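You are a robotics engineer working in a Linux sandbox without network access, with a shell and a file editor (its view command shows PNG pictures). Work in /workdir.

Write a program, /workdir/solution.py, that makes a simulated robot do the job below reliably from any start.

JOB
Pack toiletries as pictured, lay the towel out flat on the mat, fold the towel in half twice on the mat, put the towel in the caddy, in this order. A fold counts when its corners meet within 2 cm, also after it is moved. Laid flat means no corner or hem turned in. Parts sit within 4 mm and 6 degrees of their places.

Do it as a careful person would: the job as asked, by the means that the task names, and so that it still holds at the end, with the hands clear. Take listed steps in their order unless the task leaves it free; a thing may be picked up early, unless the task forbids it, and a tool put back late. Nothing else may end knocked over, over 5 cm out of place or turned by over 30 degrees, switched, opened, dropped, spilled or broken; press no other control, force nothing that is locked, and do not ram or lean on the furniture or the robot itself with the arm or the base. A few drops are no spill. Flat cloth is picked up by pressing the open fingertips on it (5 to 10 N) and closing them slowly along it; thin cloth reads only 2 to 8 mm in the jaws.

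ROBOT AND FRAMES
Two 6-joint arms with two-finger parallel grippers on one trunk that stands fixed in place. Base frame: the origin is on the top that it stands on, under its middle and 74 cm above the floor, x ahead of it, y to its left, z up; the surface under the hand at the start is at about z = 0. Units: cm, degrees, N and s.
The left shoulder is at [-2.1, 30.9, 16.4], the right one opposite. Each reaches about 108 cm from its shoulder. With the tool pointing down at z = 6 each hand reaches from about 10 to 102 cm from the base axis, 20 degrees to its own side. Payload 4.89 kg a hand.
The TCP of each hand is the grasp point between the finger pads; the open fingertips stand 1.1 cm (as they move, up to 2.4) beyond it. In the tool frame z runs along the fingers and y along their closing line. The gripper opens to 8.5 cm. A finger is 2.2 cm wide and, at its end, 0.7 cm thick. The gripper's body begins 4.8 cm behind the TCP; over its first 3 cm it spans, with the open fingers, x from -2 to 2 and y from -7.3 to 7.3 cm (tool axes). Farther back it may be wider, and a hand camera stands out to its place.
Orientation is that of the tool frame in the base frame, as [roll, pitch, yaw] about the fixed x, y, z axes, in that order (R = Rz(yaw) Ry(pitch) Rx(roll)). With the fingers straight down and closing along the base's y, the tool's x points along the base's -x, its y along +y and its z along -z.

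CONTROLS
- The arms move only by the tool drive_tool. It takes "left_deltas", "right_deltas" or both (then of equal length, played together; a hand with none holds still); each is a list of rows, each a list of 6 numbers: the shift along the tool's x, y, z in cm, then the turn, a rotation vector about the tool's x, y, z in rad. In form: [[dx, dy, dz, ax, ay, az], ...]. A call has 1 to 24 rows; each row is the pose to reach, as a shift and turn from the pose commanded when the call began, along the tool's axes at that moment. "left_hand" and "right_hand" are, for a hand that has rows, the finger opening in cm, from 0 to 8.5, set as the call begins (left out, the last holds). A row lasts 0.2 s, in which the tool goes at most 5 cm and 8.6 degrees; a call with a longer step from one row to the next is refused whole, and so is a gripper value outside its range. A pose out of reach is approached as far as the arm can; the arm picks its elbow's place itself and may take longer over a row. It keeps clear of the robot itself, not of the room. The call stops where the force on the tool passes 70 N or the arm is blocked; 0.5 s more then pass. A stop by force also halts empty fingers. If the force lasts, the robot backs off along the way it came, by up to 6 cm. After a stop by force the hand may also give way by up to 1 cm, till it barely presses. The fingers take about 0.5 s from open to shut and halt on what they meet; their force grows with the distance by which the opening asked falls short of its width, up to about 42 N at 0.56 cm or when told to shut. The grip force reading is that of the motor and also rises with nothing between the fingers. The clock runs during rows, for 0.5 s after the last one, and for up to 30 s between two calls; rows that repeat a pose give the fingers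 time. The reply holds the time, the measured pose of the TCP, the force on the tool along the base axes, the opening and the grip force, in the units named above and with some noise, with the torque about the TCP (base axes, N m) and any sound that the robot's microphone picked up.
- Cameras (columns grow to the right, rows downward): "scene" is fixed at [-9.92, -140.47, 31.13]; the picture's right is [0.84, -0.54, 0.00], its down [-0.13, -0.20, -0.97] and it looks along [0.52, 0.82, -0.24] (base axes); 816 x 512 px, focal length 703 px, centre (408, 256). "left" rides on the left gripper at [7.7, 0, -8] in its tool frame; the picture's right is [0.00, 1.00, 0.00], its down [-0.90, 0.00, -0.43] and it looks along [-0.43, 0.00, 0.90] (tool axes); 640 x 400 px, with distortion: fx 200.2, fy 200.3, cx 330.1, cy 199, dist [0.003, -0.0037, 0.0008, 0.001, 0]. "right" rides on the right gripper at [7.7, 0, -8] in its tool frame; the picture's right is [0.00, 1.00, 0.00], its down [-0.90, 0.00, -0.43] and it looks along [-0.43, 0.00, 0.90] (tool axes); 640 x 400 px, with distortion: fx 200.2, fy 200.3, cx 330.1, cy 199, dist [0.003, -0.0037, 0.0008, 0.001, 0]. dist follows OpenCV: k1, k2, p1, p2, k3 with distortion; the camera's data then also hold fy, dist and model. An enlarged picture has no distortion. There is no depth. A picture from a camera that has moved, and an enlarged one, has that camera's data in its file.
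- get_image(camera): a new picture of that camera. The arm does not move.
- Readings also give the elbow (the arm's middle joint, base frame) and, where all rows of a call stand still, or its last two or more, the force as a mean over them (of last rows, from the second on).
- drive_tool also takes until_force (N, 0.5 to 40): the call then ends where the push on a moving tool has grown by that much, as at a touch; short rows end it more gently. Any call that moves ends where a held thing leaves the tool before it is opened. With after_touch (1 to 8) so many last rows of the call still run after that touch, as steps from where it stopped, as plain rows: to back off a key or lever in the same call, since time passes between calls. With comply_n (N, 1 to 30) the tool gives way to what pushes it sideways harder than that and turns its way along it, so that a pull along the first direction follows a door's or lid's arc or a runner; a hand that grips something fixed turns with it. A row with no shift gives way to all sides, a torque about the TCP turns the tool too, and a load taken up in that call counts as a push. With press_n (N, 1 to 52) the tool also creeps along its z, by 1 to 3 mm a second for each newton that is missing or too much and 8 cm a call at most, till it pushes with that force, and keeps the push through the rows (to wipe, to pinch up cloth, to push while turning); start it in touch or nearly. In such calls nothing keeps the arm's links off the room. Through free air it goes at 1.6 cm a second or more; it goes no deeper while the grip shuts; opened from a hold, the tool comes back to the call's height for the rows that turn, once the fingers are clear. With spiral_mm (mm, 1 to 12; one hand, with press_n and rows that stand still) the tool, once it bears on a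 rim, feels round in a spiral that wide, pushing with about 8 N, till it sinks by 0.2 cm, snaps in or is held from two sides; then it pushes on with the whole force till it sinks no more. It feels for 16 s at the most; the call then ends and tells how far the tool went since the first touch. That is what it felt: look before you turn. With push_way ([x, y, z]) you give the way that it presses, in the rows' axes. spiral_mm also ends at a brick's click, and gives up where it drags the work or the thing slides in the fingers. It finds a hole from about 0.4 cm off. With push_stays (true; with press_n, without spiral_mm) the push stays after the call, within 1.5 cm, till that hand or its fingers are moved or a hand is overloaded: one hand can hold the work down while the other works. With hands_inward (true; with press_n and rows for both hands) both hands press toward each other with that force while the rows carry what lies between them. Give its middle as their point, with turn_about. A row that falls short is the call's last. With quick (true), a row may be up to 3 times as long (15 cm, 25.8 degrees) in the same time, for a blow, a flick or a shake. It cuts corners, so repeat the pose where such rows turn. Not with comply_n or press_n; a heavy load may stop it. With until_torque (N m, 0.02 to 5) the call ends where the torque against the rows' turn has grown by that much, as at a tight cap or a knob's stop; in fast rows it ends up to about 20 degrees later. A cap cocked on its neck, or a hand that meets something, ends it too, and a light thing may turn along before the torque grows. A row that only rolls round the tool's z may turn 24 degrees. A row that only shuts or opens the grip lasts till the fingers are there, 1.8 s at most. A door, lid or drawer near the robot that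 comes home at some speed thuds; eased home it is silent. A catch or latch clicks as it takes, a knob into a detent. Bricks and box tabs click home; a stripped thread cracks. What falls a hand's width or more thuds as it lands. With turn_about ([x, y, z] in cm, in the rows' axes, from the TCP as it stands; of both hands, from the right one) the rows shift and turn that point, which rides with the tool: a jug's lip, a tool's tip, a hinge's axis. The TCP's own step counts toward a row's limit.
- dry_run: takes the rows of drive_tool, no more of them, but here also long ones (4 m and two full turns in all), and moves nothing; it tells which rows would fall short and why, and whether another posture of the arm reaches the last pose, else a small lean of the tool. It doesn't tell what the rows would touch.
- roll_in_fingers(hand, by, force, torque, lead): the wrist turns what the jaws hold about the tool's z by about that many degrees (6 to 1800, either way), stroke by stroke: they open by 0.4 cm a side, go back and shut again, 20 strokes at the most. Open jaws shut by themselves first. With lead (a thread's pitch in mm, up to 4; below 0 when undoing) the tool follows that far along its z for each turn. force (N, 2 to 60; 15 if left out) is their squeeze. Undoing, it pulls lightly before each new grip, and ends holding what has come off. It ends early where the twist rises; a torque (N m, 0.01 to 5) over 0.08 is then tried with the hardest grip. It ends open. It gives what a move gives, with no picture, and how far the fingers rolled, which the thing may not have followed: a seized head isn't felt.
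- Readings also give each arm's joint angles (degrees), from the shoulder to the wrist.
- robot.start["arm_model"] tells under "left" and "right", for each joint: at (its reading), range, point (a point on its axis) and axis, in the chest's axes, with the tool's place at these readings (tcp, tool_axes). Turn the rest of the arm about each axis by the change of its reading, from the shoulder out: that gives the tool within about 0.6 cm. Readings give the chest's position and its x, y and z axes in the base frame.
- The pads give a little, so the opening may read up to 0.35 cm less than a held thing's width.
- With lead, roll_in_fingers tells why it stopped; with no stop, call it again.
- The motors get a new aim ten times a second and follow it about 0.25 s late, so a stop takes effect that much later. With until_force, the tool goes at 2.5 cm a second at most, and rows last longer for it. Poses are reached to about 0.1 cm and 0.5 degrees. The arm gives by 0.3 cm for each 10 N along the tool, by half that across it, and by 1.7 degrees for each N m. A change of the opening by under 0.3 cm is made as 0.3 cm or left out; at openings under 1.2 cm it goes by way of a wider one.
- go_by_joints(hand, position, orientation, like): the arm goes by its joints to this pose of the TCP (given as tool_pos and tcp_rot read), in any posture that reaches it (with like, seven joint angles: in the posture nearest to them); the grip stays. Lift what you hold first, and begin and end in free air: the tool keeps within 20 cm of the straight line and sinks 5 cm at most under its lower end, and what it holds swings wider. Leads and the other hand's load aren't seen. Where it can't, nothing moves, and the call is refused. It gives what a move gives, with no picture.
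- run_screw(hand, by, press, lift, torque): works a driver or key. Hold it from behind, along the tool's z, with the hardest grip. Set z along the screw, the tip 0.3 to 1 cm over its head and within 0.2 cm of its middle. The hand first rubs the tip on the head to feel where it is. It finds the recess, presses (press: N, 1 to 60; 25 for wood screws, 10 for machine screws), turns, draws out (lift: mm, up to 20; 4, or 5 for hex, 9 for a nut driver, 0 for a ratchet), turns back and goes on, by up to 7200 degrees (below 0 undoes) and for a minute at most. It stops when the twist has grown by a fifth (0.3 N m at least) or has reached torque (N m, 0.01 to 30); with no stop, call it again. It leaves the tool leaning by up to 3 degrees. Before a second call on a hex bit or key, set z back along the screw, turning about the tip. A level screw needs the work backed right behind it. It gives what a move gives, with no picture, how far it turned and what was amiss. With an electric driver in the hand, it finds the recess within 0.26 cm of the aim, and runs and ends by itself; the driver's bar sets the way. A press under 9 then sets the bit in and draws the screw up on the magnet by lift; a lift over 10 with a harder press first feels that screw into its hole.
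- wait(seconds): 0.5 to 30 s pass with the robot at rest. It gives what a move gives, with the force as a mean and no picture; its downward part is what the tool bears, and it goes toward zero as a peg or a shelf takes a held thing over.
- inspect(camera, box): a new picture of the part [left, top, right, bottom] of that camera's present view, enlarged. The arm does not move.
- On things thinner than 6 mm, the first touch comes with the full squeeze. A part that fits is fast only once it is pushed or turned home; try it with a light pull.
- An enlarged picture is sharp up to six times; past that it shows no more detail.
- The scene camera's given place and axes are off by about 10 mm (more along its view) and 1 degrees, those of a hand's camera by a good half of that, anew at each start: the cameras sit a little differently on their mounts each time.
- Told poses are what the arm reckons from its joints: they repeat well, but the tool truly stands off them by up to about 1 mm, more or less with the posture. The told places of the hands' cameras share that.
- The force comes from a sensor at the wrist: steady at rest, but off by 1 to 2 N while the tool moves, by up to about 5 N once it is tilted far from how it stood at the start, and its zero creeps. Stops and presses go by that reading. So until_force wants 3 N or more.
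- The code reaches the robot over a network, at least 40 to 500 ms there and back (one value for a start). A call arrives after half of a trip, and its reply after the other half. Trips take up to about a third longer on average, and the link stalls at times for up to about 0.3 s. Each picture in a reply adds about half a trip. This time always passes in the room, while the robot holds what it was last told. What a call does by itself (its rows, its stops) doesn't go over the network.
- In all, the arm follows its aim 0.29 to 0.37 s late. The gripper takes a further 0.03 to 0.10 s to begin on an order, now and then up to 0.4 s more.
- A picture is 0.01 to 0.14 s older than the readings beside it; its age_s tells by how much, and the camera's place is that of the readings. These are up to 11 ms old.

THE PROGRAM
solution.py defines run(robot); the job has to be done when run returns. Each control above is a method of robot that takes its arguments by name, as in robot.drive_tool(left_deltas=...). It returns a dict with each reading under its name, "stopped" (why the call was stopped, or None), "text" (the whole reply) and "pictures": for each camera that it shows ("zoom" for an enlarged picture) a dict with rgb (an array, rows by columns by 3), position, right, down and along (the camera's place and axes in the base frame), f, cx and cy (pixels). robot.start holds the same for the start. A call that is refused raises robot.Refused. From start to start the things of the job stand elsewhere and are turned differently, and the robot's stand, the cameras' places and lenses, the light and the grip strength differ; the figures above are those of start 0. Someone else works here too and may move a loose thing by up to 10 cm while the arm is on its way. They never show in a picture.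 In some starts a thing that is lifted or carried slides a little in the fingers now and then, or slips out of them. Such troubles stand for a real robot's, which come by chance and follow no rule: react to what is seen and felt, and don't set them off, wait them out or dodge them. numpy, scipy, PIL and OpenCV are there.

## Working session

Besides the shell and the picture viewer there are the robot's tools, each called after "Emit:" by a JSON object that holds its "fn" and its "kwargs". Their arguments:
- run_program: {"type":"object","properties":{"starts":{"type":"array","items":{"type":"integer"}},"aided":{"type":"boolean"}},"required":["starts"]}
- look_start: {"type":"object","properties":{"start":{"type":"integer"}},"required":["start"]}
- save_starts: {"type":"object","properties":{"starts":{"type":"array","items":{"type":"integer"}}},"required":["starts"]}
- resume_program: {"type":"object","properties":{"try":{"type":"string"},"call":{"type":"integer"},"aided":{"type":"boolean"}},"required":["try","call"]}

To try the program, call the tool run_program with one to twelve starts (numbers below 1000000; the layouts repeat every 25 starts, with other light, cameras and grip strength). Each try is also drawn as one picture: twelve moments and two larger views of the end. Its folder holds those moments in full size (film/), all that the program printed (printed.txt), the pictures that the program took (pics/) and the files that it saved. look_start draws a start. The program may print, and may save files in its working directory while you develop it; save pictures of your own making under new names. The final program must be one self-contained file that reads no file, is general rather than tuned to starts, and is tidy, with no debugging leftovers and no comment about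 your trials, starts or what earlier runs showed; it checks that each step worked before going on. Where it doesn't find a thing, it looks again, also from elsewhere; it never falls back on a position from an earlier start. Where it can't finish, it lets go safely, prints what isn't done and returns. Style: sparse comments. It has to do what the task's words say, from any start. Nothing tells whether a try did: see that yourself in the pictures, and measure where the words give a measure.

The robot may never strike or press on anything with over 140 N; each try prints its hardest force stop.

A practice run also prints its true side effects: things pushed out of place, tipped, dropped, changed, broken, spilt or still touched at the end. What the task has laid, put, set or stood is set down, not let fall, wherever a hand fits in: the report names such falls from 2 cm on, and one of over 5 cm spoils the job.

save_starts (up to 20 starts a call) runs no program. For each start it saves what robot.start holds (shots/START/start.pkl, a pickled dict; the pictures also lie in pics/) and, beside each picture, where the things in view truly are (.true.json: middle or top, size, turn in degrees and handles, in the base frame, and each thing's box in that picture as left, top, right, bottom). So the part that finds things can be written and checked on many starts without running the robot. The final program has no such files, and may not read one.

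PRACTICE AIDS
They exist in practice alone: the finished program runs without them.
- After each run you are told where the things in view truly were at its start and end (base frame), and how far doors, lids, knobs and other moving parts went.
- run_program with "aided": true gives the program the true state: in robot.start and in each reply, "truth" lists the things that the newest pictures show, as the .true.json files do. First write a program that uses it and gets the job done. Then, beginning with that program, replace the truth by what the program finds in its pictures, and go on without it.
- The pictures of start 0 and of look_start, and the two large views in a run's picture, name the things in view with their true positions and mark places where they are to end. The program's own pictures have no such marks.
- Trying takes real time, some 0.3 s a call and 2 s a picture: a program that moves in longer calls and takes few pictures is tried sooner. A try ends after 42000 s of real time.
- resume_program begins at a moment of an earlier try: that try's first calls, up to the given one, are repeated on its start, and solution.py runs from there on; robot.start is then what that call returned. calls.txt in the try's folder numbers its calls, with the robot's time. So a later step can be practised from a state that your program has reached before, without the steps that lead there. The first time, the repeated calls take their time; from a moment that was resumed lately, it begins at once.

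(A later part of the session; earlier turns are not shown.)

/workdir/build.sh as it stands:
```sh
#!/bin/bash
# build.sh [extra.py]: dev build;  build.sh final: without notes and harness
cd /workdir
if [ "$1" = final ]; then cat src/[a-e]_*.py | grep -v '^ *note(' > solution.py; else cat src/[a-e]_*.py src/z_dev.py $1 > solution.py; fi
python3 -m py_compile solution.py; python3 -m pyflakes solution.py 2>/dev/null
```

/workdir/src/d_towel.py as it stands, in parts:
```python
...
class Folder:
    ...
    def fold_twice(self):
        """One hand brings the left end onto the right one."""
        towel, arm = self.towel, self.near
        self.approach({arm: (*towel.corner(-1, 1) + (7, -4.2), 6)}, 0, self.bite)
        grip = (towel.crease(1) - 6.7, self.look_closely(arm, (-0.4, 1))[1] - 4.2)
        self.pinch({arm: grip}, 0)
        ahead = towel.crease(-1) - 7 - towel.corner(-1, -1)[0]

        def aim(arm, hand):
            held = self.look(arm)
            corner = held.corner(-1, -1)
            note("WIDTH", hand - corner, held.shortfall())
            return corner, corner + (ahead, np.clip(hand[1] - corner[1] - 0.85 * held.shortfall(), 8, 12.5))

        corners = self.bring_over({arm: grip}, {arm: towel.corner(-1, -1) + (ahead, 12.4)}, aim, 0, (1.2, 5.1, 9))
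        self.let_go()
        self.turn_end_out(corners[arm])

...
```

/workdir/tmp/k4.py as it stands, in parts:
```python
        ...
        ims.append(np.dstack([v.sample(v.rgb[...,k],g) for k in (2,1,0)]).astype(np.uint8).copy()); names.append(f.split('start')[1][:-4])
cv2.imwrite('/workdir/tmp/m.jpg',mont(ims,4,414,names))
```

```bash
cd /workdir && cat src/b_vision.py
```

```text
# ---------------------------------------------------------------- things and how they are seen

@dataclass(frozen=True)
class Colour:
    """A sector of the plane of log(R/G) and log(B/G), and the channel mix that shows its edges."""
    hue: float
    spread: float
    least: float
    mix: tuple


BLUE = Colour(146, 17, 0.28, (-1, 0, 1))
GREEN = Colour(-146, 22, 0.17, (-0.6, 1, -0.4))
PINK = Colour(24, 22, 0.1, (0.55, -1, 0.45))
PURPLE = Colour(76, 30, 0.25, (0.5, -1, 0.5))
YELLOW = Colour(-82, 14, 0.5, (0.3, 0.7, -1))
TEAL = Colour(174, 11, 0.45, (-1, 1, 0))
WOOD = Colour(-58, 16, 0.19, (1, 0, -1))
GREY = Colour(115, 40, 0.0, (-1, 0, 1))
OVEREXPOSED = np.log(252)


@dataclass(eq=False)
class Thing:
    """A rigid thing as convex pieces; its origin is under its middle, x along its length."""
    name: str
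    colour: Colour
    shape: list

    @property
    def size(self):
        return np.vstack(self.shape).max(0) * (2, 2, 1)


@dataclass(eq=False)
class Part(Thing):
    """The fingertips take it grip_height above its foot; its seat is given in the caddy's frame."""
    grip_width: float
    grip_height: float
    seat: tuple
    clicks: bool = False


CADDY = Thing("caddy", BLUE, [np.vstack([block(35, 19, 3.1, 3.1, 1.2), block(34.7, 18.7, 0.3, 0.3, 1.2)])])
MAT = Thing("mat", GREY, [block(40, 55, 0.2, 0.2, 1.5)])
DISH = Part("soap dish", GREEN, [block(8.6, 5.8, 0.75, 1.05), block(7.8, 5, 0.3, 1.65, 0.5)],
            5.2, 1.25, (12.72, 3.85, 0.4))
SOAP = Part("soap", PINK, [block(6.95, 4.15, 0.1, 2.4, 0.74, 0.74)], 4.2, 1.4, (12.72, 3.85, 0.8))
LID = Part("dish lid", GREEN, [block(8.62, 5.82, 0.1, 1.95)], 5.9, 0.85, (12.72, 3.85, 1.55), clicks=True)
BOTTLE = Part("shampoo", PURPLE, [block(4.34, 2.73, 0, 8.1, 0.57, 0.57), block(1.6, 1.6, 8, 9.1, 0.8)],
              2.8, 6.2, (12.7, -5.74, 0.4))
CAP = Part("shampoo cap", YELLOW, [block(2.54, 2.54, 0, 1.58, 1.27)], 2.6, 0.4, (12.7, -5.74, 8.8), clicks=True)
PARTS = (DISH, SOAP, LID, BOTTLE, CAP)
LEAFLET_X = 55.0

# How far a fit may stray from its guess: shifts and turns along the thing's own axes.
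ON_LEVEL = (5, 5, 0, 0, 0, 30)
UPRIGHT = (5, 5, 1, 0, 0, 30)
ANYHOW = (2, 2, 2, 15, 15, 30)
SLID_DOWN = (0.02, 0.05, 1, 0, 0, 0)


def opened(mask, size):
    """The mask without its parts that are thinner than this."""
    return cv2.morphologyEx(mask, cv2.MORPH_OPEN, np.ones((size, size)))


def colour_cast(log):
    """The tint that a camera gives to the white things in its picture."""
    tint = log - log[..., 1:2]
    pale = (norm(tint, axis=2) < 0.25) & (log.max(2) < OVEREXPOSED)
    return np.median(tint[pale & (log[..., 1] > np.percentile(log[pale, 1], 97) - 0.3)], axis=0)


class View:
    """One picture of a hand's camera."""

    def __init__(self, arm, picture):
        self.arm, self.rgb = arm, picture["rgb"].astype(np.float32)
        self.focal, self.centre = picture["f"], np.array([picture["cx"], picture["cy"]]) - 0.5
        self.told = frame(*picture["position"])
        self.told[:3, :3] = np.transpose([picture["right"], picture["down"], picture["along"]])
        self.log = np.log(cv2.GaussianBlur(self.rgb, (0, 0), 0.8) + 6)
        if arm.cast is None:
            arm.cast = colour_cast(self.log)
        self.log -= np.where(self.log > OVEREXPOSED, np.minimum(arm.cast, 0), arm.cast)
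        red, blue = self.log[..., 0] - self.log[..., 1], self.log[..., 2] - self.log[..., 1]
        self.hue, self.saturation = np.degrees(np.arctan2(blue, red)), np.hypot(red, blue)
        self.neutral = (self.saturation < 0.3) & (red - blue < 0.19)
        self.hand = self.silhouette(hand_shape(arm.opening), arm.pose)
        self.masks = {}

    @property
    def camera(self):
        return self.told @ self.arm.mount

    def project(self, points):
        points = apply(inv(self.camera), points)
        return self.centre + self.focal * points[..., :2] / np.maximum(points[..., 2:], 0.5)

    def ground(self, pixels, z):
        """Where the rays through these pixels meet the level z."""
        camera = self.camera
        rays = (np.asarray(pixels) - self.centre) / self.focal @ camera[:3, :2].T + camera[:3, 2]
        return spot(camera) + rays * (z - camera[2, 3]) / np.minimum(rays[..., 2:], -0.05)

    def sample(self, image, points):
        pixels = self.project(points)
        return map_coordinates(image, [pixels[..., 1], pixels[..., 0]], order=1, mode="nearest")

    def silhouette(self, shape, pose):
        mask = np.zeros(self.hue.shape, np.uint8)
        for piece in shape:
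            pixels = self.project(apply(pose, piece)).round().astype(np.int32)
            cv2.fillPoly(mask, [cv2.convexHull(pixels)], 1)
        return mask

    def mask(self, colour):
        if colour not in self.masks:
            mask = (abs(wrap(self.hue - colour.hue)) < colour.spread) & (self.saturation > colour.least)
            if colour is GREY:
                table = np.median(np.append(self.log[self.mask(WOOD) > 0, 0], 5))
                mask = self.neutral & (self.log[..., 0] < table - 0.35)
            mask &= (self.log.max(2) > 3.7) & (self.hand == 0)
            self.masks[colour] = opened(mask.astype(np.uint8), 3)
        return self.masks[colour]

    def covering(self, thing):
        """Where other things may be in front of this one."""
        if thing is MAT:
            return opened(1 - (self.mask(GREY) | self.mask(WOOD)), 9)
        return np.max([self.mask(colour) for colour in {GREEN, PURPLE, YELLOW, TEAL} - {thing.colour}], 0)

    def blobs(self, colour):
        """Contour and area of each patch of a colour; the bottle's is closed over its label."""
        mask = self.mask(colour)
        if colour is PURPLE:
            _, labels = cv2.connectedComponents(mask)
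            before_leaflet = self.ground(np.argwhere(mask)[:, ::-1], 0)[:, 0] < LEAFLET_X
            mask = mask & np.isin(labels, labels[mask > 0][before_leaflet])
            mask = cv2.morphologyEx(mask, cv2.MORPH_CLOSE, np.ones((35, 35)))
        contours, _ = cv2.findContours(mask, cv2.RETR_EXTERNAL, cv2.CHAIN_APPROX_NONE)
        return [(contour[:, 0], cv2.drawContours(np.zeros_like(self.hand), [contour], 0, 1, -1))
                for contour in contours if len(contour) > 20]

    def sighting(self, thing, pose):
        """What the picture shows of a thing that stands about at this pose."""
        expected = self.silhouette(thing.shape, pose)
        return Sighting(self, thing, [(contour, area) for contour, area in self.blobs(thing.colour)
                                      if (area & expected).sum() > 0.25 * area.sum()])

    def candidates(self, thing):
        """A rough pose and a sighting for each patch on the table that has the thing's colour and size."""
        found = []
        for blob in self.blobs(thing.colour):
            points = self.ground(blob[0], min(thing.size[2], 3))[:, :2].astype(np.float32)
            (x, y), sides, yaw = cv2.minAreaRect(points)
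            if 5 < x < LEAFLET_X and 0.4 * thing.size.min() < min(sides) and \
                    0.5 * thing.size[0] < max(sides) < 1.3 * norm(thing.size) + thing.size[2]:
                found.append((frame(x, y, 0, yaw + 90 * np.argmax(sides)), Sighting(self, thing, [blob])))
        return found


class Sighting:
    """The area and the free outline of one thing in one picture."""

    def __init__(self, view, thing, blobs):
        self.view, self.thing = view, thing
        self.area = sum((area for _, area in blobs), np.zeros_like(view.hand))
        self.hidden = view.hand | view.covering(thing)
        doubtful = cv2.dilate(self.hidden, np.ones((13, 13)), borderValue=1) | (1 - view.mask(thing.colour))
        channel = cv2.GaussianBlur(view.rgb @ np.float32(thing.colour.mix), (0, 0), 1)
        outline = [sharpened(contour, channel)[doubtful[contour[:, 1], contour[:, 0]] == 0]
                   for contour, _ in blobs]
        outline = np.vstack([np.zeros((0, 2)), *outline])
        self.outline = outline[::1 + len(outline) // 200]

    def gaps(self, pose):
        """Distances in pixels from the outline seen to that of the thing at this pose."""
        hulls = [ConvexHull(self.view.project(apply(pose, piece))).equations for piece in self.thing.shape]
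        return np.min([(self.outline @ hull[:, :2].T + hull[:, 2]).max(1) for hull in hulls], 0)

    def misfit(self, pose):
        return np.mean([*np.minimum(abs(self.gaps(pose)), 5), 5])

    def agreement(self, pose):
        expected, shown = self.view.silhouette(self.thing.shape, pose), self.hidden == 0
        return (expected & self.area)[shown].sum() / ((expected | self.area)[shown].sum() + 10)


def sharpened(contour, channel):
    """Moves each point of a contour across it to where the channel falls most steeply."""
    points = gaussian_filter1d(contour.astype(float), 1, axis=0, mode="wrap")
    outward = unit(gaussian_filter1d(points, 2.5, axis=0, order=1, mode="wrap")[:, ::-1] * (-1, 1))
    steps = np.arange(-4, 4.1, 0.25)
    probes = points[:, None] + steps[:, None] * outward[:, None]
    profiles = map_coordinates(channel, [probes[..., 1], probes[..., 0]], order=1, mode="nearest")
    fall = -gaussian_filter1d(profiles, 2, axis=1, order=1, mode="nearest")
    weights = np.maximum(fall - 0.6 * fall.max(1, keepdims=True), 0) + 1e-9
    return points + outward * (weights @ steps / weights.sum(1))[:, None]


def solve(gaps, freedom):
    """The values, each within about its freedom, that close the gaps; stray gaps count little."""
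    spread = np.diag(freedom)[np.flatnonzero(freedom)]
    shares = np.zeros(len(spread))
    for scale in (16, 8, 8, 4, 4, 2, 2, 1, 0.6, 0.6):
        now = gaps(shares @ spread)
        slopes = np.array([(gaps(shares @ spread + 1e-3 * step) - now) / 1e-3 for step in spread])
        weighted = slopes / (4 + 4 * (now / scale) ** 2)
        change = np.linalg.solve(weighted @ slopes.T + np.eye(len(spread)), weighted @ now + shares)
        shares -= change / max(1, abs(change).max())
    return shares @ spread


def fit(sightings, guess, freedom):
    def gaps(values):
        return np.concatenate([sighting.gaps(guess @ offset(values)) for sighting in sightings])

    return guess @ offset(solve(gaps, freedom))


def calibrate(arm, views, poses):
    """Finds how the camera sits on the hand from several views of the same things.

    Returns the things' poses and the gap, in pixels, that is left in the worst view.
    """
    sightings = [view.sighting(thing, pose) for view in views for thing, pose in poses.items()]
    sightings = [s for s in sightings if len(s.outline) > 20]
    found = {}

    def gaps(values):
        arm.mount = offset(values)
        for k, thing in enumerate(poses, 1):
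            found[thing] = poses[thing] @ offset(values[6 * k:])
        return np.concatenate([[0], *(s.gaps(found[s.thing]) for s in sightings)])

    gaps(solve(gaps, (0.7,) * 6 + ON_LEVEL * len(poses)))
    left = [[abs(s.gaps(found[s.thing])) for s in sightings if s.view is view] for view in views]
    return found, max(np.median(np.concatenate(each or [[np.inf]])) for each in left)
```

```bash
cd /workdir && cp -r src tmp/src_107 && sed -i 's/towel.crease(-1) - 7 - towel/towel.crease(-1) - 6.85 - towel/' src/d_towel.py && ./build.sh final; wc -l solution.py; grep -n "note(\|REL\|where()\|print" solution.py; python3 -m pyflakes solution.py; awk 'length>120' solution.py | wc -l
```

```text
1322 solution.py
1320:        print(f"Not done: {to_do} ({reason}).")
1
python3.13: No module named pyflakes
```

Emit:
{"fn": "run_program", "kwargs": {"starts": [400,401,402,404,405,406,407,409,410,411,412,414]}}

```text
start 400: the program ran to its end; ended at 429 s after 218 calls; force stops 0; side effects: none; picture: runs/108_start400/film.png
truly, at the start (base frame, cm): caddy middle [29.4, -91.4, 1.6], turned -90.0 degrees; soap dish middle [29.2, -68.5, 1.3], turned -92.0 degrees; pink soap middle [37.7, -68.8, 1.6], turned -87.0 degrees; travel shampoo middle [43.5, -77.0, 5.1], turned -2.0 degrees; soap dish lid middle [46.0, -69.0, 1.5], turned -92.0 degrees; shampoo cap middle [32.5, -76.7, 1.3], turned 88.0 degrees; towel middle [33.1, -20.3, 0.4], its own corners [[21.3, 3.8, 0.3], [17.3, -40.1, 0.5], [44.6, -43.6, 0.4], [48.3, -0.3, 0.3]], 100% lying open; mat top [38.5, -33.0, 0.2], turned -90.0 degrees; caddy top [24.7, -91.4, 0.4], turned -90.0 degrees; mosquito trap middle [47.0, 4.5, 6.8], turned -90.0 degrees; emergency lantern middle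 [47.3, 16.4, 7.5], turned -90.0 degrees; green lead middle [32.0, 13.8, 0.2]; yellow lead middle [22.5, 10.3, 0.2]; white toiletry tray middle [37.7, -71.3, 0.6], turned -92.0 degrees; wifi router middle [48.1, 27.8, 7.3], turned -90.0 degrees
truly, at the end (base frame, cm): caddy middle [29.4, -91.5, 1.6], turned -90.0 degrees; soap dish middle [42.2, -87.7, 1.3], turned -90.0 degrees; pink soap middle [42.1, -87.7, 2.0], turned -90.0 degrees; travel shampoo middle [42.1, -97.3, 5.1], turned -90.0 degrees; soap dish lid middle [42.2, -87.7, 2.6], turned -90.0 degrees; shampoo cap middle [42.1, -97.3, 9.5], turned 88.0 degrees; towel middle [24.4, -91.2, 1.6], its own corners [[14.4, -84.4, 2.5], [14.6, -84.8, 0.7], [14.3, -84.6, 1.3], [13.7, -84.9, 1.8]], 27% lying open; mat top [38.5, -33.0, 0.2], turned -90.0 degrees; caddy top [24.7, -91.4, 0.4], turned -90.0 degrees; charging chart middle [63.9, 39.0, 18.7], turned -90.0 degrees; battery pack middle [47.1, 61.2, 6.9], turned -90.0 degrees; wifi router middle [48.1, 27.8, 7.3], turned -90.0 degrees; caddy leaflet middle [64.6, -82.0, 13.3], turned -90.0 degrees; green small plug middle [34.2, 28.5, 0.5], turned 0.0 degrees; green wide plug middle [29.8, 28.7, 0.5], turned 0.0 degrees; light switch rocker middle [73.5, -115.0, 45.3], turned to 7.0 degrees (shut -7.0, open 7.0)
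truly, parts that move: light switch rocker turns from -7 (shut) to 7 (open) degrees: 7 at the start, 7 to 7 on the way, 7 at the end

start 401: the program ran to its end; ended at 499 s after 216 calls; force stops 0; side effects: none; picture: runs/108_start401/film.png
truly, at the start (base frame, cm): caddy middle [33.5, -93.0, 1.6], turned -91.0 degrees; soap dish middle [27.1, -69.8, 1.3], turned -86.0 degrees; pink soap middle [35.5, -69.3, 1.6], turned -81.0 degrees; travel shampoo middle [42.0, -77.0, 5.1], turned 4.0 degrees; soap dish lid middle [43.8, -68.8, 1.5], turned -86.0 degrees; shampoo cap middle [31.0, -77.7, 1.3], turned 94.0 degrees; towel middle [33.3, -21.4, 0.4], its own corners [[19.5, 1.7, 0.7], [19.1, -42.4, 0.4], [46.7, -43.8, 0.4], [46.9, -0.2, 0.3]], 100% lying open; mat top [38.5, -33.0, 0.2], turned -90.0 degrees; caddy top [28.8, -92.9, 0.4], turned -91.0 degrees; mosquito trap middle [47.0, 4.5, 6.8], turned -90.0 degrees; emergency lantern middle [47.3, 16.4, 7.5], turned -90.0 degrees; white toiletry tray middle [35.7, -71.8, 0.6], turned -86.0 degrees; green lead middle [32.0, 13.8, 0.2]; wifi router middle [48.1, 27.8, 7.3], turned -90.0 degrees; yellow lead middle [22.5, 10.3, 0.2]
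truly, at the end (base frame, cm): caddy middle [33.4, -93.1, 1.6], turned -91.0 degrees; soap dish middle [46.1, -89.6, 1.3], turned -91.0 degrees; travel shampoo middle [45.9, -99.1, 5.1], turned -91.0 degrees; soap dish lid middle [46.1, -89.6, 2.6], turned -91.0 degrees; shampoo cap middle [45.9, -99.1, 9.5], turned 77.0 degrees; towel middle [28.8, -94.1, 1.6], its own corners [[20.0, -86.5, 2.4], [19.3, -87.0, 0.7], [18.6, -86.8, 1.3], [18.9, -87.0, 1.8]], 27% lying open; mat top [38.5, -33.0, 0.2], turned -90.0 degrees; caddy top [28.7, -93.0, 0.4], turned -91.0 degrees; charging chart middle [63.9, 39.0, 18.7], turned -90.0 degrees; battery pack middle [47.1, 61.2, 6.9], turned -90.0 degrees; caddy leaflet middle [63.8, -81.8, 13.3], turned -92.0 degrees; wifi router middle [48.1, 27.8, 7.3], turned -90.0 degrees; green small plug middle [34.2, 28.5, 0.5], turned 0.0 degrees; green wide plug middle [29.8, 28.7, 0.5], turned 0.0 degrees; yellow small plug middle [24.7, 24.2, 0.6], turned 0.0 degrees; emergency lantern middle [47.3, 16.4, 7.5], turned -90.0 degrees

start 402: the program ran to its end; ended at 479 s after 237 calls; force stops 0; side effects: none; picture: runs/108_start402/film.png
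truly, at the start (base frame, cm): caddy middle [32.4, -62.6, 1.6], turned -88.0 degrees; soap dish middle [29.8, -39.4, 1.3], turned -90.0 degrees; pink soap middle [38.3, -39.4, 1.6], turned -85.0 degrees; travel shampoo middle [44.3, -47.5, 5.1], turned 0.0 degrees; soap dish lid middle [46.6, -39.4, 1.5], turned -90.0 degrees; shampoo cap middle [33.3, -47.5, 1.3], turned 90.0 degrees; towel middle [38.0, 10.5, 0.4], its own corners [[29.3, 35.7, 0.7], [20.0, -7.4, 0.4], [46.8, -14.0, 0.4], [54.9, 29.1, 1.0]], 100% lying open; mat top [38.5, -3.0, 0.2], turned -90.0 degrees; caddy top [27.7, -62.7, 0.4], turned -88.0 degrees
truly, at the end (base frame, cm): caddy middle [32.4, -62.6, 1.6], turned -88.0 degrees; soap dish middle [44.9, -58.4, 1.3], turned -88.0 degrees; pink soap middle [44.9, -58.3, 2.0], turned -88.0 degrees; travel shampoo middle [45.3, -68.0, 5.1], turned -88.0 degrees; soap dish lid middle [44.9, -58.4, 2.6], turned -88.0 degrees; shampoo cap middle [45.3, -68.0, 9.5], turned 93.0 degrees; towel middle [27.4, -62.7, 1.6], its own corners [[17.3, -56.3, 2.6], [17.5, -56.1, 0.7], [16.9, -56.0, 1.4], [16.7, -56.9, 1.9]], 27% lying open; mat top [38.5, -3.0, 0.2], turned -90.0 degrees; caddy top [27.7, -62.8, 0.4], turned -88.0 degrees; emergency lantern middle [47.3, 46.4, 7.5], turned -90.0 degrees; mosquito trap middle [46.3, 34.7, 6.8], turned -83.0 degrees; wifi router middle [48.1, 57.8, 7.3], turned -90.0 degrees; green lead middle [32.0, 43.8, 0.2]; caddy leaflet middle [64.6, -52.0, 13.3], turned -90.0 degrees; green small plug middle [34.2, 58.5, 0.5], turned 0.0 degrees; green wide plug middle [29.8, 58.7, 0.5], turned 0.0 degrees

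start 404: the program ran to its end; ended at 431 s after 211 calls; force stops 0; side effects: none; picture: runs/108_start404/film.png
truly, at the start (base frame, cm): caddy middle [35.3, -51.2, 1.6], turned -92.0 degrees; soap dish middle [31.5, -28.5, 1.3], turned -90.0 degrees; pink soap middle [40.0, -28.5, 1.6], turned -85.0 degrees; travel shampoo middle [46.0, -36.6, 5.1], turned 0.0 degrees; soap dish lid middle [48.3, -28.5, 1.5], turned -90.0 degrees; shampoo cap middle [35.0, -36.6, 1.3], turned 90.0 degrees; towel middle [33.2, 20.2, 0.4], its own corners [[20.4, 43.8, 0.5], [18.2, -0.3, 0.4], [45.7, -2.5, 0.4], [47.0, 40.6, 0.1]], 100% lying open; mat top [38.5, 7.0, 0.2], turned -90.0 degrees; caddy top [30.6, -51.0, 0.4], turned -92.0 degrees; caddy leaflet middle [64.6, -42.0, 13.3], turned -90.0 degrees; white toiletry tray middle [40.0, -31.0, 0.6], turned -90.0 degrees
truly, at the end (base frame, cm): caddy middle [35.3, -51.2, 1.6], turned -92.0 degrees; soap dish middle [48.2, -47.8, 1.3], turned -92.0 degrees; pink soap middle [48.2, -47.9, 2.0], turned -92.0 degrees; travel shampoo middle [47.9, -57.4, 5.1], turned -92.0 degrees; soap dish lid middle [48.2, -47.8, 2.6], turned -92.0 degrees; shampoo cap middle [47.9, -57.4, 9.5], turned 88.0 degrees; towel middle [30.7, -51.5, 1.6], its own corners [[21.4, -44.1, 2.4], [21.4, -44.2, 0.7], [20.8, -44.3, 1.3], [20.6, -44.5, 1.8]], 27% lying open; mat top [38.5, 7.0, 0.2], turned -90.0 degrees; caddy top [30.6, -51.0, 0.4], turned -92.0 degrees; emergency lantern middle [47.3, 56.4, 7.5], turned -90.0 degrees; mosquito trap middle [46.8, 44.5, 6.8], turned -91.0 degrees; caddy leaflet middle [64.6, -42.0, 13.3], turned -90.0 degrees; green lead middle [32.0, 53.8, 0.2]; yellow lead middle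 [22.5, 50.3, 0.2]; charging chart middle [63.8, 79.0, 18.7], turned -90.0 degrees; white toiletry tray middle [40.0, -31.0, 0.6], turned -90.0 degrees

start 405: the program ran to its end; ended at 463 s after 212 calls; force stops 0; side effects: none; picture: runs/108_start405/film.png
truly, at the start (base frame, cm): caddy middle [36.5, -41.8, 1.6], turned -90.0 degrees; soap dish middle [31.5, -18.5, 1.3], turned -90.0 degrees; pink soap middle [40.0, -18.5, 1.6], turned -85.0 degrees; travel shampoo middle [46.0, -26.6, 5.1], turned 0.0 degrees; soap dish lid middle [48.3, -18.5, 1.5], turned -90.0 degrees; shampoo cap middle [35.0, -26.6, 1.3], turned 90.0 degrees; towel middle [32.9, 29.8, 0.4], its own corners [[20.5, 53.7, 0.5], [17.4, 9.7, 0.5], [44.8, 6.7, 0.4], [47.3, 49.9, 0.4]], 100% lying open; mat top [38.5, 17.0, 0.2], turned -90.0 degrees; caddy top [31.8, -41.8, 0.4], turned -90.0 degrees; caddy leaflet middle [64.7, -31.9, 13.3], turned -90.0 degrees; white toiletry tray middle [40.0, -21.0, 0.6], turned -90.0 degrees; mosquito trap middle [47.0, 54.5, 6.8], turned -90.0 degrees
truly, at the end (base frame, cm): caddy middle [36.5, -41.8, 1.6], turned -90.0 degrees; soap dish middle [49.3, -38.0, 1.3], turned -90.0 degrees; pink soap middle [49.3, -38.0, 2.0], turned -90.0 degrees; travel shampoo middle [49.2, -47.5, 5.1], turned -90.0 degrees; soap dish lid middle [49.3, -38.0, 2.6], turned -90.0 degrees; shampoo cap middle [49.2, -47.5, 9.5], turned 90.0 degrees; towel middle [31.9, -41.5, 1.6], its own corners [[22.0, -34.8, 2.8], [22.6, -34.5, 0.7], [22.4, -33.8, 1.3], [21.1, -35.3, 1.7]], 26% lying open; mat top [38.5, 17.0, 0.2], turned -90.0 degrees; caddy top [31.8, -41.8, 0.4], turned -90.0 degrees; emergency lantern middle [47.3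, 66.4, 7.5], turned -90.0 degrees; wifi router middle [48.1, 77.8, 7.3], turned -90.0 degrees; mosquito trap middle [47.0, 54.5, 6.8], turned -90.0 degrees; caddy leaflet middle [64.7, -31.9, 13.3], turned -90.0 degrees; green lead middle [32.0, 63.8, 0.2]; charging chart middle [63.8, 89.0, 18.7], turned -90.0 degrees; white toiletry tray middle [40.0, -21.0, 0.6], turned -90.0 degrees

start 406: the program ran to its end; ended at 436 s after 212 calls; force stops 0; side effects: none; picture: runs/108_start406/film.png
truly, at the start (base frame, cm): caddy middle [34.5, -92.2, 1.6], turned -89.0 degrees; soap dish middle [30.7, -69.4, 1.3], turned -89.0 degrees; pink soap middle [39.2, -69.3, 1.6], turned -84.0 degrees; travel shampoo middle [45.3, -77.4, 5.1], turned 1.0 degrees; soap dish lid middle [47.5, -69.3, 1.5], turned -89.0 degrees; shampoo cap middle [34.3, -77.5, 1.3], turned 91.0 degrees; towel middle [34.6, -21.3, 0.4], its own corners [[21.6, 2.2, 1.0], [19.6, -41.8, 0.4], [47.1, -44.2, 0.4], [49.1, -0.2, 0.3]], 100% lying open; mat top [38.5, -33.0, 0.2], turned -90.0 degrees; caddy top [29.8, -92.3, 0.4], turned -89.0 degrees; mosquito trap middle [47.0, 4.5, 6.8], turned -90.0 degrees; emergency lantern middle [47.3, 16.4, 7.5], turned -90.0 degrees; green lead middle [32.0, 13.8, 0.2]; wifi router middle [48.1, 27.8, 7.3], turned -90.0 degrees; yellow lead middle [22.5, 10.3, 0.2]; white toiletry tray middle [39.2, -71.8, 0.6], turned -89.0 degrees; green small plug middle [34.2, 28.5, 0.5], turned 0.0 degrees
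truly, at the end (base frame, cm): caddy middle [34.5, -92.3, 1.6], turned -90.0 degrees; soap dish middle [47.3, -88.4, 1.3], turned -90.0 degrees; travel shampoo middle [47.3, -98.0, 5.1], turned -90.0 degrees; soap dish lid middle [47.3, -88.4, 2.6], turned -90.0 degrees; shampoo cap middle [47.3, -98.0, 9.5], turned 91.0 degrees; towel middle [30.0, -93.3, 1.6], its own corners [[20.6, -86.2, 3.6], [20.4, -86.9, 0.7], [20.1, -86.4, 1.4], [19.6, -86.4, 2.0]], 27% lying open; mat top [38.5, -33.0, 0.2], turned -90.0 degrees; caddy top [29.8, -92.4, 0.4], turned -90.0 degrees; charging chart middle [63.9, 39.0, 18.7], turned -90.0 degrees; light switch rocker middle [73.5, -115.0, 45.3], turned to 7.0 degrees (shut -7.0, open 7.0); caddy leaflet middle [64.6, -82.0, 13.3], turned -90.0 degrees; wifi router middle [48.1, 27.8, 7.3], turned -90.0 degrees; green small plug middle [34.2, 28.5, 0.5], turned 0.0 degrees; green wide plug middle [29.8, 28.7, 0.5], turned 0.0 degrees; yellow small plug middle [24.7, 24.2, 0.6], turned 0.0 degrees; emergency lantern middle [47.3, 16.4, 7.5], turned -90.0 degrees
truly, parts that move: light switch rocker turns from -7 (shut) to 7 (open) degrees: 7 at the start, 7 to 7 on the way, 7 at the end

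start 407: the program ran to its end; ended at 479 s after 220 calls; force stops 0; side effects: none; picture: runs/108_start407/film.png
truly, at the start (base frame, cm): caddy middle [36.3, -43.5, 1.6], turned -89.0 degrees; soap dish middle [28.3, -19.2, 1.3], turned -95.0 degrees; pink soap middle [36.8, -19.9, 1.6], turned -90.0 degrees; travel shampoo middle [42.1, -28.5, 5.1], turned -5.0 degrees; soap dish lid middle [45.1, -20.6, 1.5], turned -95.0 degrees; shampoo cap middle [31.1, -27.6, 1.3], turned 85.0 degrees; towel middle [36.8, 28.9, 0.4], its own corners [[23.5, 52.1, 1.0], [22.3, 8.1, 0.4], [49.8, 6.4, 0.4], [50.6, 49.8, 0.5]], 100% lying open; mat top [38.5, 17.0, 0.2], turned -90.0 degrees; caddy top [31.6, -43.6, 0.4], turned -89.0 degrees; caddy leaflet middle [64.6, -32.0, 13.3], turned -90.0 degrees; white toiletry tray middle [36.6, -22.4, 0.6], turned -95.0 degrees
truly, at the end (base frame, cm): caddy middle [36.5, -43.5, 1.6], turned -89.0 degrees; soap dish middle [49.2, -39.5, 1.3], turned -89.0 degrees; pink soap middle [49.3, -39.6, 2.0], turned -89.0 degrees; travel shampoo middle [49.4, -49.0, 5.1], turned -89.0 degrees; soap dish lid middle [49.2, -39.5, 2.6], turned -89.0 degrees; shampoo cap middle [49.4, -49.0, 9.5], turned 85.0 degrees; towel middle [32.0, -43.9, 1.6], its own corners [[22.5, -37.2, 2.4], [22.6, -36.8, 0.7], [21.9, -36.5, 1.3], [21.5, -37.7, 1.9]], 27% lying open; mat top [38.5, 17.0, 0.2], turned -90.0 degrees; caddy top [31.8, -43.6, 0.4], turned -89.0 degrees; emergency lantern middle [47.3, 66.4, 7.5], turned -90.0 degrees; wifi router middle [48.1, 77.8, 7.3], turned -90.0 degrees; mosquito trap middle [47.0, 54.5, 6.8], turned -90.0 degrees; green lead middle [32.0, 63.8, 0.2]; caddy leaflet middle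 [64.6, -32.0, 13.3], turned -90.0 degrees; yellow lead middle [22.5, 60.3, 0.2]; charging chart middle [63.8, 89.0, 18.7], turned -90.0 degrees

start 409: the program ran to its end; ended at 643 s after 287 calls; force stops 0; side effects: none; picture: runs/108_start409/film.png
truly, at the start (base frame, cm): caddy middle [33.4, -92.8, 1.6], turned -93.0 degrees; soap dish middle [28.5, -68.5, 1.3], turned -91.0 degrees; pink soap middle [37.0, -68.7, 1.6], turned -86.0 degrees; travel shampoo middle [42.8, -76.9, 5.1], turned -1.0 degrees; soap dish lid middle [45.3, -68.9, 1.5], turned -91.0 degrees; shampoo cap middle [31.8, -76.7, 1.3], turned 89.0 degrees; towel middle [42.1, -21.4, 0.4], its own corners [[27.9, 1.2, 0.3], [28.6, -43.0, 0.4], [56.2, -43.2, 0.4], [54.9, 0.8, 0.8]], 100% lying open; mat top [38.5, -33.0, 0.2], turned -90.0 degrees; caddy top [28.7, -92.5, 0.4], turned -93.0 degrees; mosquito trap middle [46.7, 4.7, 6.8], turned -93.0 degrees; emergency lantern middle [47.3, 16.4, 7.5], turned -90.0 degrees; white toiletry tray middle [37.0, -71.2, 0.6], turned -91.0 degrees; wifi router middle [48.1, 27.8, 7.3], turned -90.0 degrees
truly, at the end (base frame, cm): caddy middle [33.4, -92.8, 1.6], turned -93.0 degrees; soap dish middle [46.2, -89.7, 1.3], turned -93.0 degrees; travel shampoo middle [45.6, -99.3, 5.1], turned -93.0 degrees; soap dish lid middle [46.2, -89.7, 2.6], turned -93.0 degrees; shampoo cap middle [45.6, -99.3, 9.5], turned 85.0 degrees; towel middle [28.6, -92.4, 1.6], its own corners [[19.5, -84.8, 2.4], [19.3, -85.1, 0.7], [19.1, -85.0, 1.3], [18.5, -85.2, 1.8]], 27% lying open; mat top [38.5, -33.0, 0.2], turned -90.0 degrees; caddy top [28.7, -92.5, 0.4], turned -93.0 degrees; charging chart middle [63.9,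 39.0, 18.7], turned -90.0 degrees; battery pack middle [47.1, 61.2, 6.9], turned -90.0 degrees; wifi router middle [48.1, 27.8, 7.3], turned -90.0 degrees; caddy leaflet middle [64.3, -81.9, 13.3], turned -90.0 degrees; green small plug middle [34.2, 28.5, 0.5], turned 0.0 degrees; emergency lantern middle [47.3, 16.4, 7.5], turned -90.0 degrees; pocket radio middle [48.4, 73.5, 4.3], turned -90.0 degrees; white toiletry tray middle [37.0, -71.2, 0.6], turned -91.0 degrees

start 410: the program ran to its end; ended at 534 s after 232 calls; force stops 0; side effects: none; picture: runs/108_start410/film.png
truly, at the start (base frame, cm): caddy middle [33.9, -93.4, 1.6], turned -89.0 degrees; soap dish middle [32.1, -69.2, 1.3], turned -90.0 degrees; pink soap middle [40.6, -69.3, 1.6], turned -85.0 degrees; travel shampoo middle [46.6, -77.4, 5.1], turned 0.0 degrees; soap dish lid middle [48.9, -69.3, 1.5], turned -90.0 degrees; shampoo cap middle [35.6, -77.4, 1.3], turned 90.0 degrees; towel middle [31.8, -20.9, 0.4], its own corners [[19.0, 2.7, 0.6], [16.7, -41.3, 0.4], [44.2, -43.8, 0.4], [46.3, -0.2, 0.3]], 100% lying open; mat top [38.5, -33.0, 0.2], turned -90.0 degrees; caddy top [29.2, -93.5, 0.4], turned -89.0 degrees; mosquito trap middle [47.0, 4.5, 6.8], turned -90.0 degrees; emergency lantern middle [47.3, 16.4, 7.5], turned -90.0 degrees; green lead middle [32.0, 13.8, 0.2]; yellow lead middle [22.5, 10.3, 0.2]; white toiletry tray middle [40.6, -71.8, 0.6], turned -90.0 degrees
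truly, at the end (base frame, cm): caddy middle [33.9, -93.5, 1.6], turned -89.0 degrees; soap dish middle [46.7, -89.5, 1.3], turned -89.0 degrees; pink soap middle [46.6, -89.6, 2.0], turned -90.0 degrees; travel shampoo middle [46.7, -99.1, 5.1], turned -90.0 degrees; soap dish lid middle [46.7, -89.5, 2.6], turned -89.0 degrees; shampoo cap middle [46.7, -99.1, 9.5], turned 81.0 degrees; towel middle [29.1, -93.2, 1.6], its own corners [[19.5, -86.6, 3.0], [19.5, -86.5, 0.7], [19.0, -86.1, 1.4], [18.5, -87.0, 1.8]], 26% lying open; mat top [38.5, -33.0, 0.2], turned -90.0 degrees; caddy top [29.2, -93.5, 0.4], turned -89.0 degrees; charging chart middle [63.9, 39.0, 18.7], turned -90.0 degrees; battery pack middle [47.1, 61.2, 6.9], turned -90.0 degrees; caddy leaflet middle [64.6, -82.0, 13.3], turned -90.0 degrees; wifi router middle [48.1, 27.8, 7.3], turned -90.0 degrees; green small plug middle [34.2, 28.5, 0.5], turned 0.0 degrees; green wide plug middle [29.8, 28.7, 0.5], turned 0.0 degrees; yellow small plug middle [24.7, 24.2, 0.6], turned 0.0 degrees

start 411: the program ran to its end; ended at 491 s after 220 calls; force stops 0; side effects: none; picture: runs/108_start411/film.png
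truly, at the start (base frame, cm): caddy middle [36.2, -41.9, 1.6], turned -91.0 degrees; soap dish middle [31.5, -18.5, 1.3], turned -90.0 degrees; pink soap middle [40.0, -18.5, 1.6], turned -85.0 degrees; travel shampoo middle [46.0, -26.6, 5.1], turned 0.0 degrees; soap dish lid middle [48.3, -18.5, 1.5], turned -90.0 degrees; shampoo cap middle [35.0, -26.6, 1.3], turned 90.0 degrees; towel middle [39.2, 30.2, 0.4], its own corners [[28.7, 53.8, 0.6], [22.9, 10.6, 0.4], [50.3, 7.0, 0.4], [54.8, 50.3, 0.9]], 100% lying open; mat top [38.5, 17.0, 0.2], turned -90.0 degrees; caddy top [31.5, -41.9, 0.4], turned -91.0 degrees; caddy leaflet middle [64.6, -32.0, 13.3], turned -90.0 degrees; white toiletry tray middle [40.0, -21.0, 0.6], turned -90.0 degrees
truly, at the end (base frame, cm): caddy middle [36.2, -41.9, 1.6], turned -91.0 degrees; soap dish middle [49.1, -38.3, 1.3], turned -91.0 degrees; pink soap middle [49.1, -38.3, 2.0], turned -91.0 degrees; travel shampoo middle [48.9, -47.8, 5.1], turned -91.0 degrees; soap dish lid middle [49.1, -38.3, 2.6], turned -91.0 degrees; shampoo cap middle [48.9, -47.8, 9.5], turned 89.0 degrees; towel middle [31.3, -42.4, 1.6], its own corners [[21.7, -35.2, 3.0], [22.0, -35.3, 0.7], [21.8, -35.2, 1.3], [20.7, -35.7, 1.7]], 26% lying open; mat top [38.5, 17.0, 0.2], turned -90.0 degrees; caddy top [31.5, -41.8, 0.4], turned -91.0 degrees; emergency lantern middle [47.3, 66.4, 7.5], turned -90.0 degrees; mosquito trap middle [47.0, 54.8, 6.8], turned -89.0 degrees; caddy leaflet middle [64.6, -32.0, 13.3], turned -90.0 degrees; charging chart middle [63.8, 89.0, 18.7], turned -90.0 degrees; white toiletry tray middle [40.0, -21.0, 0.6], turned -90.0 degrees

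start 412: the program ran to its end; ended at 430 s after 206 calls; force stops 0; side effects: none; picture: runs/108_start412/film.png
truly, at the start (base frame, cm): caddy middle [36.4, -41.8, 1.6], turned -88.0 degrees; soap dish middle [30.2, -18.6, 1.3], turned -90.0 degrees; pink soap middle [38.7, -18.6, 1.6], turned -85.0 degrees; travel shampoo middle [44.7, -26.7, 5.1], turned 0.0 degrees; soap dish lid middle [47.0, -18.6, 1.5], turned -90.0 degrees; shampoo cap middle [33.7, -26.7, 1.3], turned 90.0 degrees; towel middle [33.6, 30.9, 0.4], its own corners [[20.7, 54.5, 0.3], [18.6, 10.4, 0.4], [46.0, 8.0, 0.4], [47.7, 51.7, 0.2]], 100% lying open; mat top [38.5, 17.0, 0.2], turned -90.0 degrees; caddy top [31.7, -42.0, 0.4], turned -88.0 degrees; caddy leaflet middle [64.6, -32.0, 13.3], turned -90.0 degrees; white toiletry tray middle [38.7, -21.1, 0.6], turned -90.0 degrees
truly, at the end (base frame, cm): caddy middle [36.4, -41.9, 1.6], turned -88.0 degrees; soap dish middle [49.0, -37.5, 1.3], turned -88.0 degrees; pink soap middle [49.1, -37.5, 2.0], turned -88.0 degrees; travel shampoo middle [49.4, -47.0, 5.1], turned -88.0 degrees; soap dish lid middle [49.0, -37.5, 2.6], turned -88.0 degrees; shampoo cap middle [49.4, -47.0, 9.5], turned 92.0 degrees; towel middle [31.9, -42.9, 1.6], its own corners [[22.0, -36.0, 2.4], [22.5, -36.2, 0.7], [21.7, -35.9, 1.2], [21.3, -36.2, 1.7]], 27% lying open; mat top [38.5, 17.0, 0.2], turned -90.0 degrees; caddy top [31.7, -42.0, 0.4], turned -88.0 degrees; emergency lantern middle [47.3, 66.4, 7.5], turned -90.0 degrees; mosquito trap middle [46.3, 55.4, 6.8], turned -93.0 degrees; caddy leaflet middle [64.6, -32.0, 13.3], turned -90.0 degrees; wifi router middle [48.1, 77.8, 7.3], turned -90.0 degrees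; green lead middle [32.0, 63.8, 0.2]; green small plug middle [34.2, 78.5, 0.5], turned 0.0 degrees; green wide plug middle [29.8, 78.6, 0.5], turned 0.0 degrees

start 414: the program ran to its end; ended at 539 s after 227 calls; force stops 0; side effects: none; picture: runs/108_start414/film.png
truly, at the start (base frame, cm): caddy middle [33.2, -91.1, 1.6], turned -89.0 degrees; soap dish middle [31.5, -68.5, 1.3], turned -90.0 degrees; pink soap middle [40.0, -68.5, 1.6], turned -85.0 degrees; travel shampoo middle [46.0, -76.6, 5.1], turned 0.0 degrees; soap dish lid middle [48.3, -68.5, 1.5], turned -90.0 degrees; shampoo cap middle [35.0, -76.6, 1.3], turned 90.0 degrees; towel middle [33.8, -19.8, 0.4], its own corners [[23.7, 5.0, 0.8], [16.6, -38.5, 0.3], [43.6, -44.0, 0.4], [50.4, -0.5, 0.3]], 100% lying open; mat top [38.5, -33.0, 0.2], turned -90.0 degrees; caddy top [28.5, -91.2, 0.4], turned -89.0 degrees; mosquito trap middle [47.0, 4.5, 6.8], turned -90.0 degrees; emergency lantern middle [47.3, 16.4, 7.5], turned -90.0 degrees; green lead middle [32.0, 13.8, 0.2]; wifi router middle [48.1, 27.8, 7.3], turned -90.0 degrees; yellow lead middle [22.5, 10.3, 0.2]; white toiletry tray middle [40.0, -71.0, 0.6], turned -90.0 degrees
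truly, at the end (base frame, cm): caddy middle [33.3, -91.1, 1.6], turned -89.0 degrees; soap dish middle [45.9, -87.0, 1.3], turned -89.0 degrees; travel shampoo middle [46.2, -96.6, 5.1], turned -89.0 degrees; soap dish lid middle [45.9, -87.0, 2.6], turned -89.0 degrees; shampoo cap middle [46.2, -96.6, 9.5], turned 91.0 degrees; towel middle [28.2, -90.8, 1.6], its own corners [[18.2, -84.4, 2.4], [18.0, -84.5, 0.7], [17.9, -84.3, 1.3], [17.3, -84.9, 1.8]], 26% lying open; mat top [38.5, -33.0, 0.2], turned -90.0 degrees; caddy top [28.6, -91.2, 0.4], turned -89.0 degrees; charging chart middle [63.9, 39.0, 18.7], turned -90.0 degrees; caddy leaflet middle [64.9, -82.5, 13.3], turned -90.0 degrees; wifi router middle [48.1, 27.8, 7.3], turned -90.0 degrees; green small plug middle [34.2, 28.5, 0.5], turned 0.0 degrees; green wide plug middle [29.8, 28.7, 0.5], turned 0.0 degrees; yellow small plug middle [24.7, 24.2, 0.6], turned 0.0 degrees; emergency lantern middle [47.3, 16.4, 7.5], turned -90.0 degrees; yellow wide plug middle [20.3, 24.2, 0.5], turned 0.0 degrees
```

```bash
cd /workdir && ls runs/108_start406/ runs/108_start406/film runs/108_start406/pics | tail -80; cat runs/108_start4*/printed.txt | head
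```

```text
046_zoom.json
046_zoom.png
051_zoom.json
051_zoom.png
060_zoom.json
060_zoom.png
062_zoom.json
062_zoom.png
065_zoom.json
065_zoom.png
069_zoom.json
069_zoom.png
075_zoom.json
075_zoom.png
090_zoom.json
090_zoom.png
092_zoom.json
092_zoom.png
094_zoom.json
094_zoom.png
098_zoom.json
098_zoom.png
103_zoom.json
103_zoom.png
111_zoom.json
111_zoom.png
113_zoom.json
113_zoom.png
116_zoom.json
116_zoom.png
119_zoom.json
119_zoom.png
124_zoom.json
124_zoom.png
139_zoom.json
139_zoom.png
141_zoom.json
141_zoom.png
145_zoom.json
145_zoom.png
147_zoom.json
147_zoom.png
150_zoom.json
150_zoom.png
153_zoom.json
153_zoom.png
155_zoom.json
155_zoom.png
168_zoom.json
168_zoom.png
172_zoom.json
172_zoom.png
173_zoom.json
173_zoom.png
181_zoom.json
181_zoom.png
182_zoom.json
182_zoom.png
192_zoom.json
192_zoom.png
194_zoom.json
194_zoom.png
201_zoom.json
201_zoom.png
203_zoom.json
203_zoom.png
213_zoom.json
213_zoom.png
217_zoom.json
217_zoom.png
228_zoom.json
228_zoom.png
237_zoom.json
237_zoom.png
244_zoom.json
244_zoom.png
247_zoom.json
247_zoom.png
249_zoom.json
249_zoom.png
```

View /workdir/runs/108_start406/film.png

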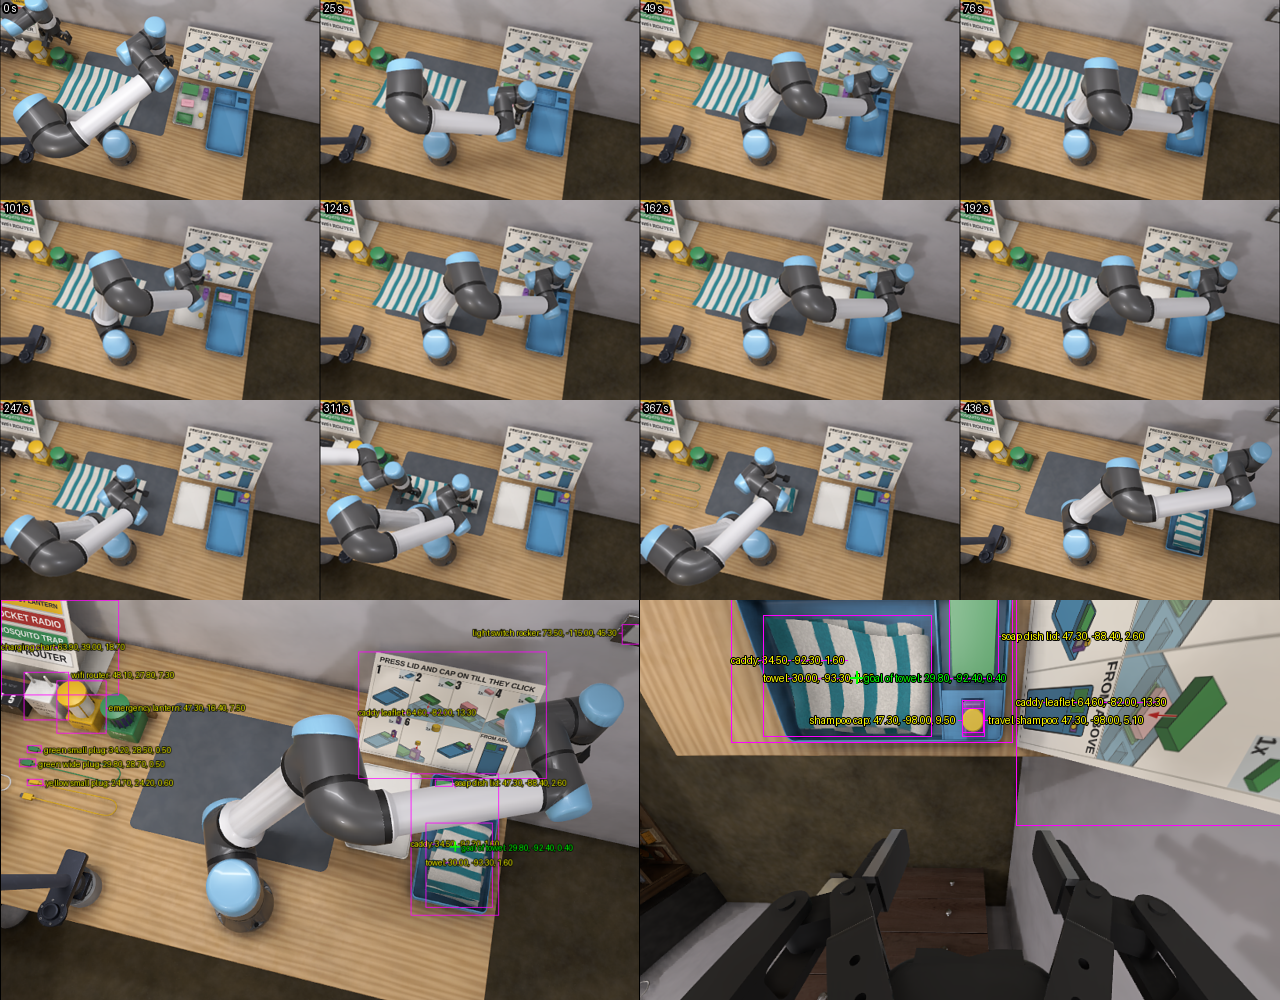

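```bash
cd /workdir && cat > tmp/last.py <<'E'
import sys,glob,cv2,numpy as np
run=sys.argv[1]; k=int(sys.argv[2]) if len(sys.argv)>2 else -3
ims=[]
for d in sorted(glob.glob(f'runs/{run}_start*')):
    f=sorted(glob.glob(d+'/pics/*_zoom.png'))[k]
    im=cv2.imread(f); h,w=im.shape[:2]
    im=im[int(h*.0):int(h*.62),int(w*.28):int(w*.75)]
    im=cv2.resize(im,(440,int(440*im.shape[0]/im.shape[1])))
    cv2.putText(im,d.split('start')[1],(5,20),0,.7,(0,0,255),2); ims.append(im)
while len(ims)%4: ims.append(ims[0]*0)
cv2.imwrite('tmp/m.jpg',np.vstack([np.hstack(ims[i:i+4]) for i in range(0,len(ims),4)]))
E
python3 tmp/last.py 108
```

```text
(no output)
```

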